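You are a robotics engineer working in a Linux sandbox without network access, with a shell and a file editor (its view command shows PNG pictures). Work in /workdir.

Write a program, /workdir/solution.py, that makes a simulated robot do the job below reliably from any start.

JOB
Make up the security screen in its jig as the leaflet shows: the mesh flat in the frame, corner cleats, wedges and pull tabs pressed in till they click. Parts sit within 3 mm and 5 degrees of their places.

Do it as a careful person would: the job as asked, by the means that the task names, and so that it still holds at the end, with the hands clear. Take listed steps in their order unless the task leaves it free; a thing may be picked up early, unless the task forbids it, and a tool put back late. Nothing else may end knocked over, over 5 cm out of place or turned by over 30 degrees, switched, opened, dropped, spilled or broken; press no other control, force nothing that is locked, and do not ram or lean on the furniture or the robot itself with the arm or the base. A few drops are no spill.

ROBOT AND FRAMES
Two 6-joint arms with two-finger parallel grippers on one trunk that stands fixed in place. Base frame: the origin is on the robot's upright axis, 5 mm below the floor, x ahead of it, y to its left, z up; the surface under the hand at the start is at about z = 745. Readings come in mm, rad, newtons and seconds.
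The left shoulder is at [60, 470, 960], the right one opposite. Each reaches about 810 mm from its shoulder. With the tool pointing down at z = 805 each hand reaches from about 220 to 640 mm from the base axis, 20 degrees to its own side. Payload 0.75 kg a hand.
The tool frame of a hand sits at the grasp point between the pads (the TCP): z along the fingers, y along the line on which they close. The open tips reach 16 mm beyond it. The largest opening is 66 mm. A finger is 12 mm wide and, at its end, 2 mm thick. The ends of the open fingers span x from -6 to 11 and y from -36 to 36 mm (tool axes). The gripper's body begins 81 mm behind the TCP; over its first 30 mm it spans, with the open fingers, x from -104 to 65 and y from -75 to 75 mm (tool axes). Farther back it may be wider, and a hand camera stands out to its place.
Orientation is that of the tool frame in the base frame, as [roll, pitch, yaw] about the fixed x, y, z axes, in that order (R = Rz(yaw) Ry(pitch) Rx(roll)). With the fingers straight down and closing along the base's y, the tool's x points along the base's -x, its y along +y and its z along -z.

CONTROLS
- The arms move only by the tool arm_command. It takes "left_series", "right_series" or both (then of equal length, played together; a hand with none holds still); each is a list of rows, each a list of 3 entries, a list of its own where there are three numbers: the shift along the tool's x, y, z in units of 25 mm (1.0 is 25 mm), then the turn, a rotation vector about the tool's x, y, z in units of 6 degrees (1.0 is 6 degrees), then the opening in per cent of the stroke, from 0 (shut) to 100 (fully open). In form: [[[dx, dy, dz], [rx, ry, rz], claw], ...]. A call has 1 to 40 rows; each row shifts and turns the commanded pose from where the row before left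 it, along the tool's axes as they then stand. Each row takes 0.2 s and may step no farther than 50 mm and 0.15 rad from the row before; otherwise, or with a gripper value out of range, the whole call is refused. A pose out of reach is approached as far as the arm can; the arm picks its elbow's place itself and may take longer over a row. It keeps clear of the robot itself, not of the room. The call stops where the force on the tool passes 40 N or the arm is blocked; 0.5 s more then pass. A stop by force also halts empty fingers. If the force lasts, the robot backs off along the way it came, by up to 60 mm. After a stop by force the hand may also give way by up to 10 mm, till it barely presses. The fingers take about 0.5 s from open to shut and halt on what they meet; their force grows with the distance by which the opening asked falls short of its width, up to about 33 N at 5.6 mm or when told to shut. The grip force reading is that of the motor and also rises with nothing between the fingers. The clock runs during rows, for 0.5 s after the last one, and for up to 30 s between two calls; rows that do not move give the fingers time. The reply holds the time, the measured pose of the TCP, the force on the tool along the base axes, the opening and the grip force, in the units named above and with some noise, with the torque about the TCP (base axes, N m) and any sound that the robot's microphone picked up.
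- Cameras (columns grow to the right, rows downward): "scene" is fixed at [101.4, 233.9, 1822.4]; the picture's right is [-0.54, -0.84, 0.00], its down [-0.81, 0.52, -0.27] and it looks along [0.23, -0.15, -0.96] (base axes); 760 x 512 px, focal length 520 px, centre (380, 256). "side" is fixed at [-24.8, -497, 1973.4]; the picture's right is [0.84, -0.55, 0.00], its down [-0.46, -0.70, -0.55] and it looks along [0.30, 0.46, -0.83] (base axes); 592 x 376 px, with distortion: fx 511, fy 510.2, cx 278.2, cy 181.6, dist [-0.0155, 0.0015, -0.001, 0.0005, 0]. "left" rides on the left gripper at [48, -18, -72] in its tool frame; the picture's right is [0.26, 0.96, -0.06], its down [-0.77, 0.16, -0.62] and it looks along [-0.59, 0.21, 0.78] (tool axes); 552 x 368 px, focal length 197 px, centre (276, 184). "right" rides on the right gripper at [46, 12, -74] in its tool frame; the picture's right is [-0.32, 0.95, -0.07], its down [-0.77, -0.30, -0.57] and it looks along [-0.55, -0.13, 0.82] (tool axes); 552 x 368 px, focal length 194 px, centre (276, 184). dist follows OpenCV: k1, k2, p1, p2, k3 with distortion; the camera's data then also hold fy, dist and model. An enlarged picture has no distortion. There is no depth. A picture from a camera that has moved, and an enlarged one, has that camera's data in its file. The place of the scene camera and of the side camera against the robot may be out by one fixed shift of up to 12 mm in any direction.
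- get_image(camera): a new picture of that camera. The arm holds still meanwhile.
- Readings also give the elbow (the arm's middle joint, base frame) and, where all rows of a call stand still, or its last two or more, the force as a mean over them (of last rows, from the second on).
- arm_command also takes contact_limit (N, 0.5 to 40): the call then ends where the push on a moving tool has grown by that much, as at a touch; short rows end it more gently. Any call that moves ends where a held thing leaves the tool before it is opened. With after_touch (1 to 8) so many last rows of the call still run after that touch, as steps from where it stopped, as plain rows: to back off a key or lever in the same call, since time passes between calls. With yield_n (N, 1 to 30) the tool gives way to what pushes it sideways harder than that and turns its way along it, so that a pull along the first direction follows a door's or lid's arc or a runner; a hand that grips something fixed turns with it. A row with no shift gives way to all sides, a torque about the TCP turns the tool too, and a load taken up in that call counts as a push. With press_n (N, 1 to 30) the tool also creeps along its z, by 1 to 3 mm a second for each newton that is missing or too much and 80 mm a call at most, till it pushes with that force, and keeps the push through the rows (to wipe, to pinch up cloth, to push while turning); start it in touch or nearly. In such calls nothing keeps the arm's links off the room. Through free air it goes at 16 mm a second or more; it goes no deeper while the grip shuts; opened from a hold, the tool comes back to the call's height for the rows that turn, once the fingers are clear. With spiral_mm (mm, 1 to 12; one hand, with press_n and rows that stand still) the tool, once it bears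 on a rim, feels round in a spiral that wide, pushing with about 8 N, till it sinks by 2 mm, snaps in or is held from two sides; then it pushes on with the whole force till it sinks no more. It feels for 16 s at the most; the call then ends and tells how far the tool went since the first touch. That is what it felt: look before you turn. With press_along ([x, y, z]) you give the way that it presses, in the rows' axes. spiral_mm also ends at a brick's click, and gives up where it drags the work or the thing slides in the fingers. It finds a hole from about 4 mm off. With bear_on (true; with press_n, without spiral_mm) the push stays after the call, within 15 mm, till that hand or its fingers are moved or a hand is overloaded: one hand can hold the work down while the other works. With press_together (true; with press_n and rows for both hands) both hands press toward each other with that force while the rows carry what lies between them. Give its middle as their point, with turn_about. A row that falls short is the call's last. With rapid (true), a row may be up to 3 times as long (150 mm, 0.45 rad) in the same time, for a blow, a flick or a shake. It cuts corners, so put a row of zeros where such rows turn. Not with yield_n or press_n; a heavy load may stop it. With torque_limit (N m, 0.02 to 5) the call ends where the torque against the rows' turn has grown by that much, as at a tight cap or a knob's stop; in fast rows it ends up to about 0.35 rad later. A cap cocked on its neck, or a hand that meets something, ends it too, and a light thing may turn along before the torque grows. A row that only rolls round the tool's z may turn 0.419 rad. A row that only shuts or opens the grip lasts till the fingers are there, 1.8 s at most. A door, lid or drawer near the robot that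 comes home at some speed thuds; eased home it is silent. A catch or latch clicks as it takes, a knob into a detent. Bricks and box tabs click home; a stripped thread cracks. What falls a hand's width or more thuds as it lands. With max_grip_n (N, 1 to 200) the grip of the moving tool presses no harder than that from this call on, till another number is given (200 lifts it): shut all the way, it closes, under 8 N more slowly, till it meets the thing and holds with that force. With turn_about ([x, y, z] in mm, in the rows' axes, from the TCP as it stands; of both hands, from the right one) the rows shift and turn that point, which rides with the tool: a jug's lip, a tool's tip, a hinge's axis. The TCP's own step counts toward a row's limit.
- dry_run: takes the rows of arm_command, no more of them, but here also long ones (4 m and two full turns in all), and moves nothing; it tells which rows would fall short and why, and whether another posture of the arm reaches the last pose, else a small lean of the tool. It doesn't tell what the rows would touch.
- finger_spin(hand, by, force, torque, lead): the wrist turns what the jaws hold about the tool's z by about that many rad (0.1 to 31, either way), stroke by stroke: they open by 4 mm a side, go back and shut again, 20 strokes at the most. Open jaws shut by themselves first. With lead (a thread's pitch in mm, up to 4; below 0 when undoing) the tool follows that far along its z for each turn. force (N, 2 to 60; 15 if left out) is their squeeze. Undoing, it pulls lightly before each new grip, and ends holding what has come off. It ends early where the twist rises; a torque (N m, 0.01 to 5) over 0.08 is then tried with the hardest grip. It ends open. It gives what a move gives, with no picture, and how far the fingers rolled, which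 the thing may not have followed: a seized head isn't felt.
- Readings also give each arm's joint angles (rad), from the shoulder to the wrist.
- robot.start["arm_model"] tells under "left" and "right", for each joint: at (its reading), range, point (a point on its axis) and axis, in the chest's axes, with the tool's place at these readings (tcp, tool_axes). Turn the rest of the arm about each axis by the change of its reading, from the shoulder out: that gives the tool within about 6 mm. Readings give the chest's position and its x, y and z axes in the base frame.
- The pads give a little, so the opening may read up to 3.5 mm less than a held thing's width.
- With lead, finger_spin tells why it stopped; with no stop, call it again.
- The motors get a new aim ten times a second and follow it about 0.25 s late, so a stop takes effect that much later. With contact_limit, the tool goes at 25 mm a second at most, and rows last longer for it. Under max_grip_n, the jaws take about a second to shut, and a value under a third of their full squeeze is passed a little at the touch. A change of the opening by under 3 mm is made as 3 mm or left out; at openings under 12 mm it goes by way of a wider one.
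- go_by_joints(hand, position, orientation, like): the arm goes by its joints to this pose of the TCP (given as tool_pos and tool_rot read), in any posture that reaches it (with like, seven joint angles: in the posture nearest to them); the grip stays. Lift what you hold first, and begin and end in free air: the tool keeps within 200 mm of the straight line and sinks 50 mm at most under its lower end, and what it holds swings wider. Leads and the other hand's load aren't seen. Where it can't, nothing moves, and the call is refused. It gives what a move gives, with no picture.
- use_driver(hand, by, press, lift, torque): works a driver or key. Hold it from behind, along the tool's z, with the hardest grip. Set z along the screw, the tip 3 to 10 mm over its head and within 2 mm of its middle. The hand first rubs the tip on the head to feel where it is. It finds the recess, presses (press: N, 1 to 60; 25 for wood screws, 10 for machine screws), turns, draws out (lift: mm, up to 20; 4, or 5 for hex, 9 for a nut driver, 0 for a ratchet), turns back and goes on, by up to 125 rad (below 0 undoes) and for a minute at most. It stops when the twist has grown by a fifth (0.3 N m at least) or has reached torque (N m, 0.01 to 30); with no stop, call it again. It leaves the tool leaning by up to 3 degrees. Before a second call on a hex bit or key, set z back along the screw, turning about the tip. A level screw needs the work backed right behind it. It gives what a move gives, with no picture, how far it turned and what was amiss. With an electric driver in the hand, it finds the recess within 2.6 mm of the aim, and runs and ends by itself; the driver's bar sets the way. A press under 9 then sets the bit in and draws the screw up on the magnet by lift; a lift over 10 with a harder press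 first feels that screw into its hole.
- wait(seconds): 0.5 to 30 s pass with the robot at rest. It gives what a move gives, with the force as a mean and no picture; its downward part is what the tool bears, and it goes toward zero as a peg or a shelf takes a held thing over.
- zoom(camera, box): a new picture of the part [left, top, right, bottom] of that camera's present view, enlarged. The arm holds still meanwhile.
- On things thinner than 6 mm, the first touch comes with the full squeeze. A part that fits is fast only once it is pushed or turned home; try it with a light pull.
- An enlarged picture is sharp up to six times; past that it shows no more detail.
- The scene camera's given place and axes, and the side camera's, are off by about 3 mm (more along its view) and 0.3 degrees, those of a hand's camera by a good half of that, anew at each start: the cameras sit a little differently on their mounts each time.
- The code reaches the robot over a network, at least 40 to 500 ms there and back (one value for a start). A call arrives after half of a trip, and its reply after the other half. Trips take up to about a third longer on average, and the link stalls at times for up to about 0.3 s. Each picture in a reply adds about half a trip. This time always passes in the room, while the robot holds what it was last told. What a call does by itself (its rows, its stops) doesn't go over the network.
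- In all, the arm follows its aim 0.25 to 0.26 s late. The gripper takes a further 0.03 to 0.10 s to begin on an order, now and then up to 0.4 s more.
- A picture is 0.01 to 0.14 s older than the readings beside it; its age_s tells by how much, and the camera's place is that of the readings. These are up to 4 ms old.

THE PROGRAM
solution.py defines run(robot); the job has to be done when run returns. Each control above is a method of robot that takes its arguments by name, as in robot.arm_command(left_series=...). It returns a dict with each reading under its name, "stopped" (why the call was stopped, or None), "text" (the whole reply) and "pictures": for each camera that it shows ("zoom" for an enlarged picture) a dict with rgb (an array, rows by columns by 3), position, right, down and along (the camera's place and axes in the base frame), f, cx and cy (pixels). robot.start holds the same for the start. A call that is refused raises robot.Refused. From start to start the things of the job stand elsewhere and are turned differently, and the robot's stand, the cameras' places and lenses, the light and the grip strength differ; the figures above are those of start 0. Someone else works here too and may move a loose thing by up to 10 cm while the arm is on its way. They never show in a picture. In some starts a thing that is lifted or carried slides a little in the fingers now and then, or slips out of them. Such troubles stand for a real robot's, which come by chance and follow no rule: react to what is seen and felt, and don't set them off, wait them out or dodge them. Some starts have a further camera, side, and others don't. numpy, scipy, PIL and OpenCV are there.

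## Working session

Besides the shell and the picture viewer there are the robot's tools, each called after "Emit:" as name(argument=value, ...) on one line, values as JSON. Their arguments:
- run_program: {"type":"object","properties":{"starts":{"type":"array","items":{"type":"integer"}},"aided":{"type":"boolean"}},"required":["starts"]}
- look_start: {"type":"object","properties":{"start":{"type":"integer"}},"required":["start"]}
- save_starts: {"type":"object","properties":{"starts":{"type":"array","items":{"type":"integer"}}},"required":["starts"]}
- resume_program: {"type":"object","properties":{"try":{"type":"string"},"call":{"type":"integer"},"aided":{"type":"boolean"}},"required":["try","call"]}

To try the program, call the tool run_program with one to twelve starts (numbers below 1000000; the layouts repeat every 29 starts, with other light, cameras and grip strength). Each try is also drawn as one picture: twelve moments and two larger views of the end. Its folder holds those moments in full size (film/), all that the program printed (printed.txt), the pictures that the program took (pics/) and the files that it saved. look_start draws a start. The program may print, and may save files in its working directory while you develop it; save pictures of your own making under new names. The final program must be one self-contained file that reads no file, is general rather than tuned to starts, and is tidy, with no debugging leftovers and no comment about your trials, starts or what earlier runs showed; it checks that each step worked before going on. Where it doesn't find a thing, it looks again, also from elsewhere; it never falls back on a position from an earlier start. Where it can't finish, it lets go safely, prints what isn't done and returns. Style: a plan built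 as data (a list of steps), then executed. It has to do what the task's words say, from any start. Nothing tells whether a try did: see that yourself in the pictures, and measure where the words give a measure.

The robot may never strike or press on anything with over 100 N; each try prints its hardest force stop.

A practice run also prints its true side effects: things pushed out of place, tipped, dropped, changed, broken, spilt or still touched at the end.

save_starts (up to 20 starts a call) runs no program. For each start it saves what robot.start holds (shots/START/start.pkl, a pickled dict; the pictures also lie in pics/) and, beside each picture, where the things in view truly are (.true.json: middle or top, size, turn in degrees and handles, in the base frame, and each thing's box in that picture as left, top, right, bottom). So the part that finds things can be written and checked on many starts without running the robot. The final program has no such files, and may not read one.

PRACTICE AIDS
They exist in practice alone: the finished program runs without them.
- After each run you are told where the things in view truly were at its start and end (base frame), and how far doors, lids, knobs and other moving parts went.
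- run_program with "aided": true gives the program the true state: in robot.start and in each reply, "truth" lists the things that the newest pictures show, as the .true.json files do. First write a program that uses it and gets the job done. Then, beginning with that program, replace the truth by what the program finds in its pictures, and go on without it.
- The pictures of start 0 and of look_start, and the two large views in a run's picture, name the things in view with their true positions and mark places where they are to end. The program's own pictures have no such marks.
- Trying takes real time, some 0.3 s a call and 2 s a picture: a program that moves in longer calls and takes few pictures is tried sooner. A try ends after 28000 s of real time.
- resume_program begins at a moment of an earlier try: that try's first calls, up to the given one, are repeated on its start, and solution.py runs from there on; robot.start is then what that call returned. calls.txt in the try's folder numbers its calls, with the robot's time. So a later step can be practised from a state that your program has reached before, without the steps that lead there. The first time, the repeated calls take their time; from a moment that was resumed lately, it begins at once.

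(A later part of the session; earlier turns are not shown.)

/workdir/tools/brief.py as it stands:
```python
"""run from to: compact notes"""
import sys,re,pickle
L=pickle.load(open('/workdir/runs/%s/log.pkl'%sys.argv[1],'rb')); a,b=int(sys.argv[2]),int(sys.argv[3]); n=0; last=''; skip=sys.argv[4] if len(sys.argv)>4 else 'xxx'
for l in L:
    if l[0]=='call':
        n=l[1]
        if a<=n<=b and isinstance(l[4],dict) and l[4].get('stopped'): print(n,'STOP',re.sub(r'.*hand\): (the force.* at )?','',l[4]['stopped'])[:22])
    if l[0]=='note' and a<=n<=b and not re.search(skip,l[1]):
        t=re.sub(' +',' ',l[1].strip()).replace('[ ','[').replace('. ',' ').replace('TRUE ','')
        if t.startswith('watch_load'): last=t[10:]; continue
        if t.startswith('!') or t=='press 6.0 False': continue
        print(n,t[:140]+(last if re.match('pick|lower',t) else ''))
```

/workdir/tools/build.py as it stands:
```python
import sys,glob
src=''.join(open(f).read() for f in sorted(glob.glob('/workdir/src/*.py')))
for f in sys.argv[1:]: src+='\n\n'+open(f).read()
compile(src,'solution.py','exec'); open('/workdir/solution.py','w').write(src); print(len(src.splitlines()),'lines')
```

```bash
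cd /workdir && ls && python3 tools/build.py dev/dbg.py dev/rec.py && wc solution.py && df -h /workdir | tail -1
```

```text
dev
pics
runs
shots
side.bin
solution.py
src
start0
tools
2539 lines
  2539  16555 136381 solution.py
/dev/vda        252G   29G   53G  36% /
```

Emit:
run_program(starts=[338,337], aided=true)

```text
start 338: the program ran to its end; ended at 2068 s after 1175 calls; force stops 0; side effects: none; picture: runs/039_start338/film.png
truly, at the start (base frame, mm): long frame bar middle [513.0, 424.0, 753.0], turned 167.0 degrees; short frame bar middle [731.0, 264.0, 753.0], turned -86.0 degrees; long frame bar middle [594.0, 259.0, 753.0], turned -96.0 degrees; short frame bar middle [512.0, 213.0, 753.0], turned -101.0 degrees; steel mesh sheet middle [634.0, -365.0, 774.0], turned -92.0 degrees; corner cleat middle [390.0, 177.0, 753.0], turned -81.0 degrees; long mesh wedge middle [660.0, -225.0, 753.0], turned 179.0 degrees; corner cleat middle [386.0, -37.0, 753.0], turned -56.0 degrees; short mesh wedge middle [424.0, -302.0, 762.0], turned 82.0 degrees; pull tab middle [382.0, 116.0, 752.0], turned -38.0 degrees; corner cleat middle [403.0, -167.0, 753.0], turned -21.0 degrees; long mesh wedge middle [464.0, -307.0, 762.0], turned -98.0 degrees; corner cleat middle [414.0, 24.0, 753.0], turned 73.0 degrees; short mesh wedge middle [374.0, -453.0, 753.0], turned -77.0 degrees; pull tab middle [433.0, 283.0, 752.0], turned 94.0 degrees; wedge board middle [444.0, -305.0, 753.0], turned -98.0 degrees
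truly, at the end (base frame, mm): long frame bar middle [646.0, -45.0, 764.0], turned 91.0 degrees; short frame bar middle [579.0, -142.0, 764.0], turned 1.0 degrees; long frame bar middle [510.0, -46.0, 764.0], turned -89.0 degrees; short frame bar middle [577.0, 51.0, 764.0], turned -179.0 degrees; steel mesh sheet middle [578.0, -45.0, 769.0], turned -89.0 degrees; corner cleat middle [514.0, 45.0, 771.0], turned -179.0 degrees; long mesh wedge middle [641.0, -45.0, 771.0], turned -89.0 degrees; corner cleat middle [517.0, -137.0, 771.0], turned -89.0 degrees; short mesh wedge middle [577.0, 45.0, 771.0], turned 1.0 degrees; pull tab middle [580.0, -151.0, 777.0], turned 1.0 degrees; corner cleat middle [642.0, -136.0, 771.0], turned 1.0 degrees; long mesh wedge middle [516.0, -46.0, 771.0], turned -89.0 degrees; corner cleat middle [640.0, 46.0, 771.0], turned 91.0 degrees; short mesh wedge middle [579.0, -136.0, 771.0], turned -179.0 degrees; pull tab middle [577.0, 60.0, 777.0], turned -179.0 degrees
The screen is made up.

start 337: the program ran to its end; ended at 1716 s after 1132 calls; force stops 4, the hardest at 47 N; side effects: none; picture: runs/039_start337/film.png
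truly, at the start (base frame, mm): long frame bar middle [684.0, 375.0, 752.0], turned 56.0 degrees; short frame bar middle [498.0, 233.0, 752.0], turned -82.0 degrees; long frame bar middle [550.0, 297.0, 752.0], turned -75.0 degrees; short frame bar middle [405.0, 278.0, 752.0], turned -71.0 degrees; steel mesh sheet middle [614.0, -315.0, 771.0], turned -106.0 degrees; corner cleat middle [408.0, 431.0, 752.0], turned 132.0 degrees; long mesh wedge middle [482.0, -303.0, 761.0], turned -80.0 degrees; corner cleat middle [359.0, 198.0, 752.0], turned -87.0 degrees; short mesh wedge middle [402.0, -316.0, 761.0], turned 100.0 degrees; pull tab middle [387.0, 36.0, 751.0], turned -144.0 degrees; corner cleat middle [359.0, 109.0, 752.0], turned -147.0 degrees; long mesh wedge middle [442.0, -309.0, 761.0], turned -80.0 degrees; corner cleat middle [397.0, -47.0, 752.0], turned -137.0 degrees; short mesh wedge middle [414.0, -162.0, 752.0], turned -17.0 degrees; pull tab middle [335.0, -2.0, 751.0], turned -102.0 degrees; wedge board middle [422.0, -313.0, 753.0], turned -80.0 degrees
truly, at the end (base frame, mm): long frame bar middle [472.0, -6.0, 763.0], turned -89.0 degrees; short frame bar middle [539.0, 94.0, 763.0], turned -179.0 degrees; long frame bar middle [611.0, -3.0, 763.0], turned 92.0 degrees; short frame bar middle [544.0, -103.0, 763.0], turned 1.0 degrees; steel mesh sheet middle [542.0, -5.0, 769.0], turned -88.0 degrees; corner cleat middle [476.0, 86.0, 770.0], turned -179.0 degrees; long mesh wedge middle [605.0, -3.0, 770.0], turned -88.0 degrees; corner cleat middle [603.0, 89.0, 770.0], turned 91.0 degrees; short mesh wedge middle [540.0, 88.0, 770.0], turned 1.0 degrees; pull tab middle [544.0, -112.0, 776.0], turned 1.0 degrees; corner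 cleat middle [480.0, -99.0, 770.0], turned -88.0 degrees; long mesh wedge middle [478.0, -6.0, 770.0], turned -89.0 degrees; corner cleat middle [608.0, -96.0, 770.0], turned 1.0 degrees; short mesh wedge middle [544.0, -97.0, 770.0], turned -179.0 degrees; pull tab middle [539.0, 103.0, 776.0], turned -178.0 degrees
The screen is made up.
```

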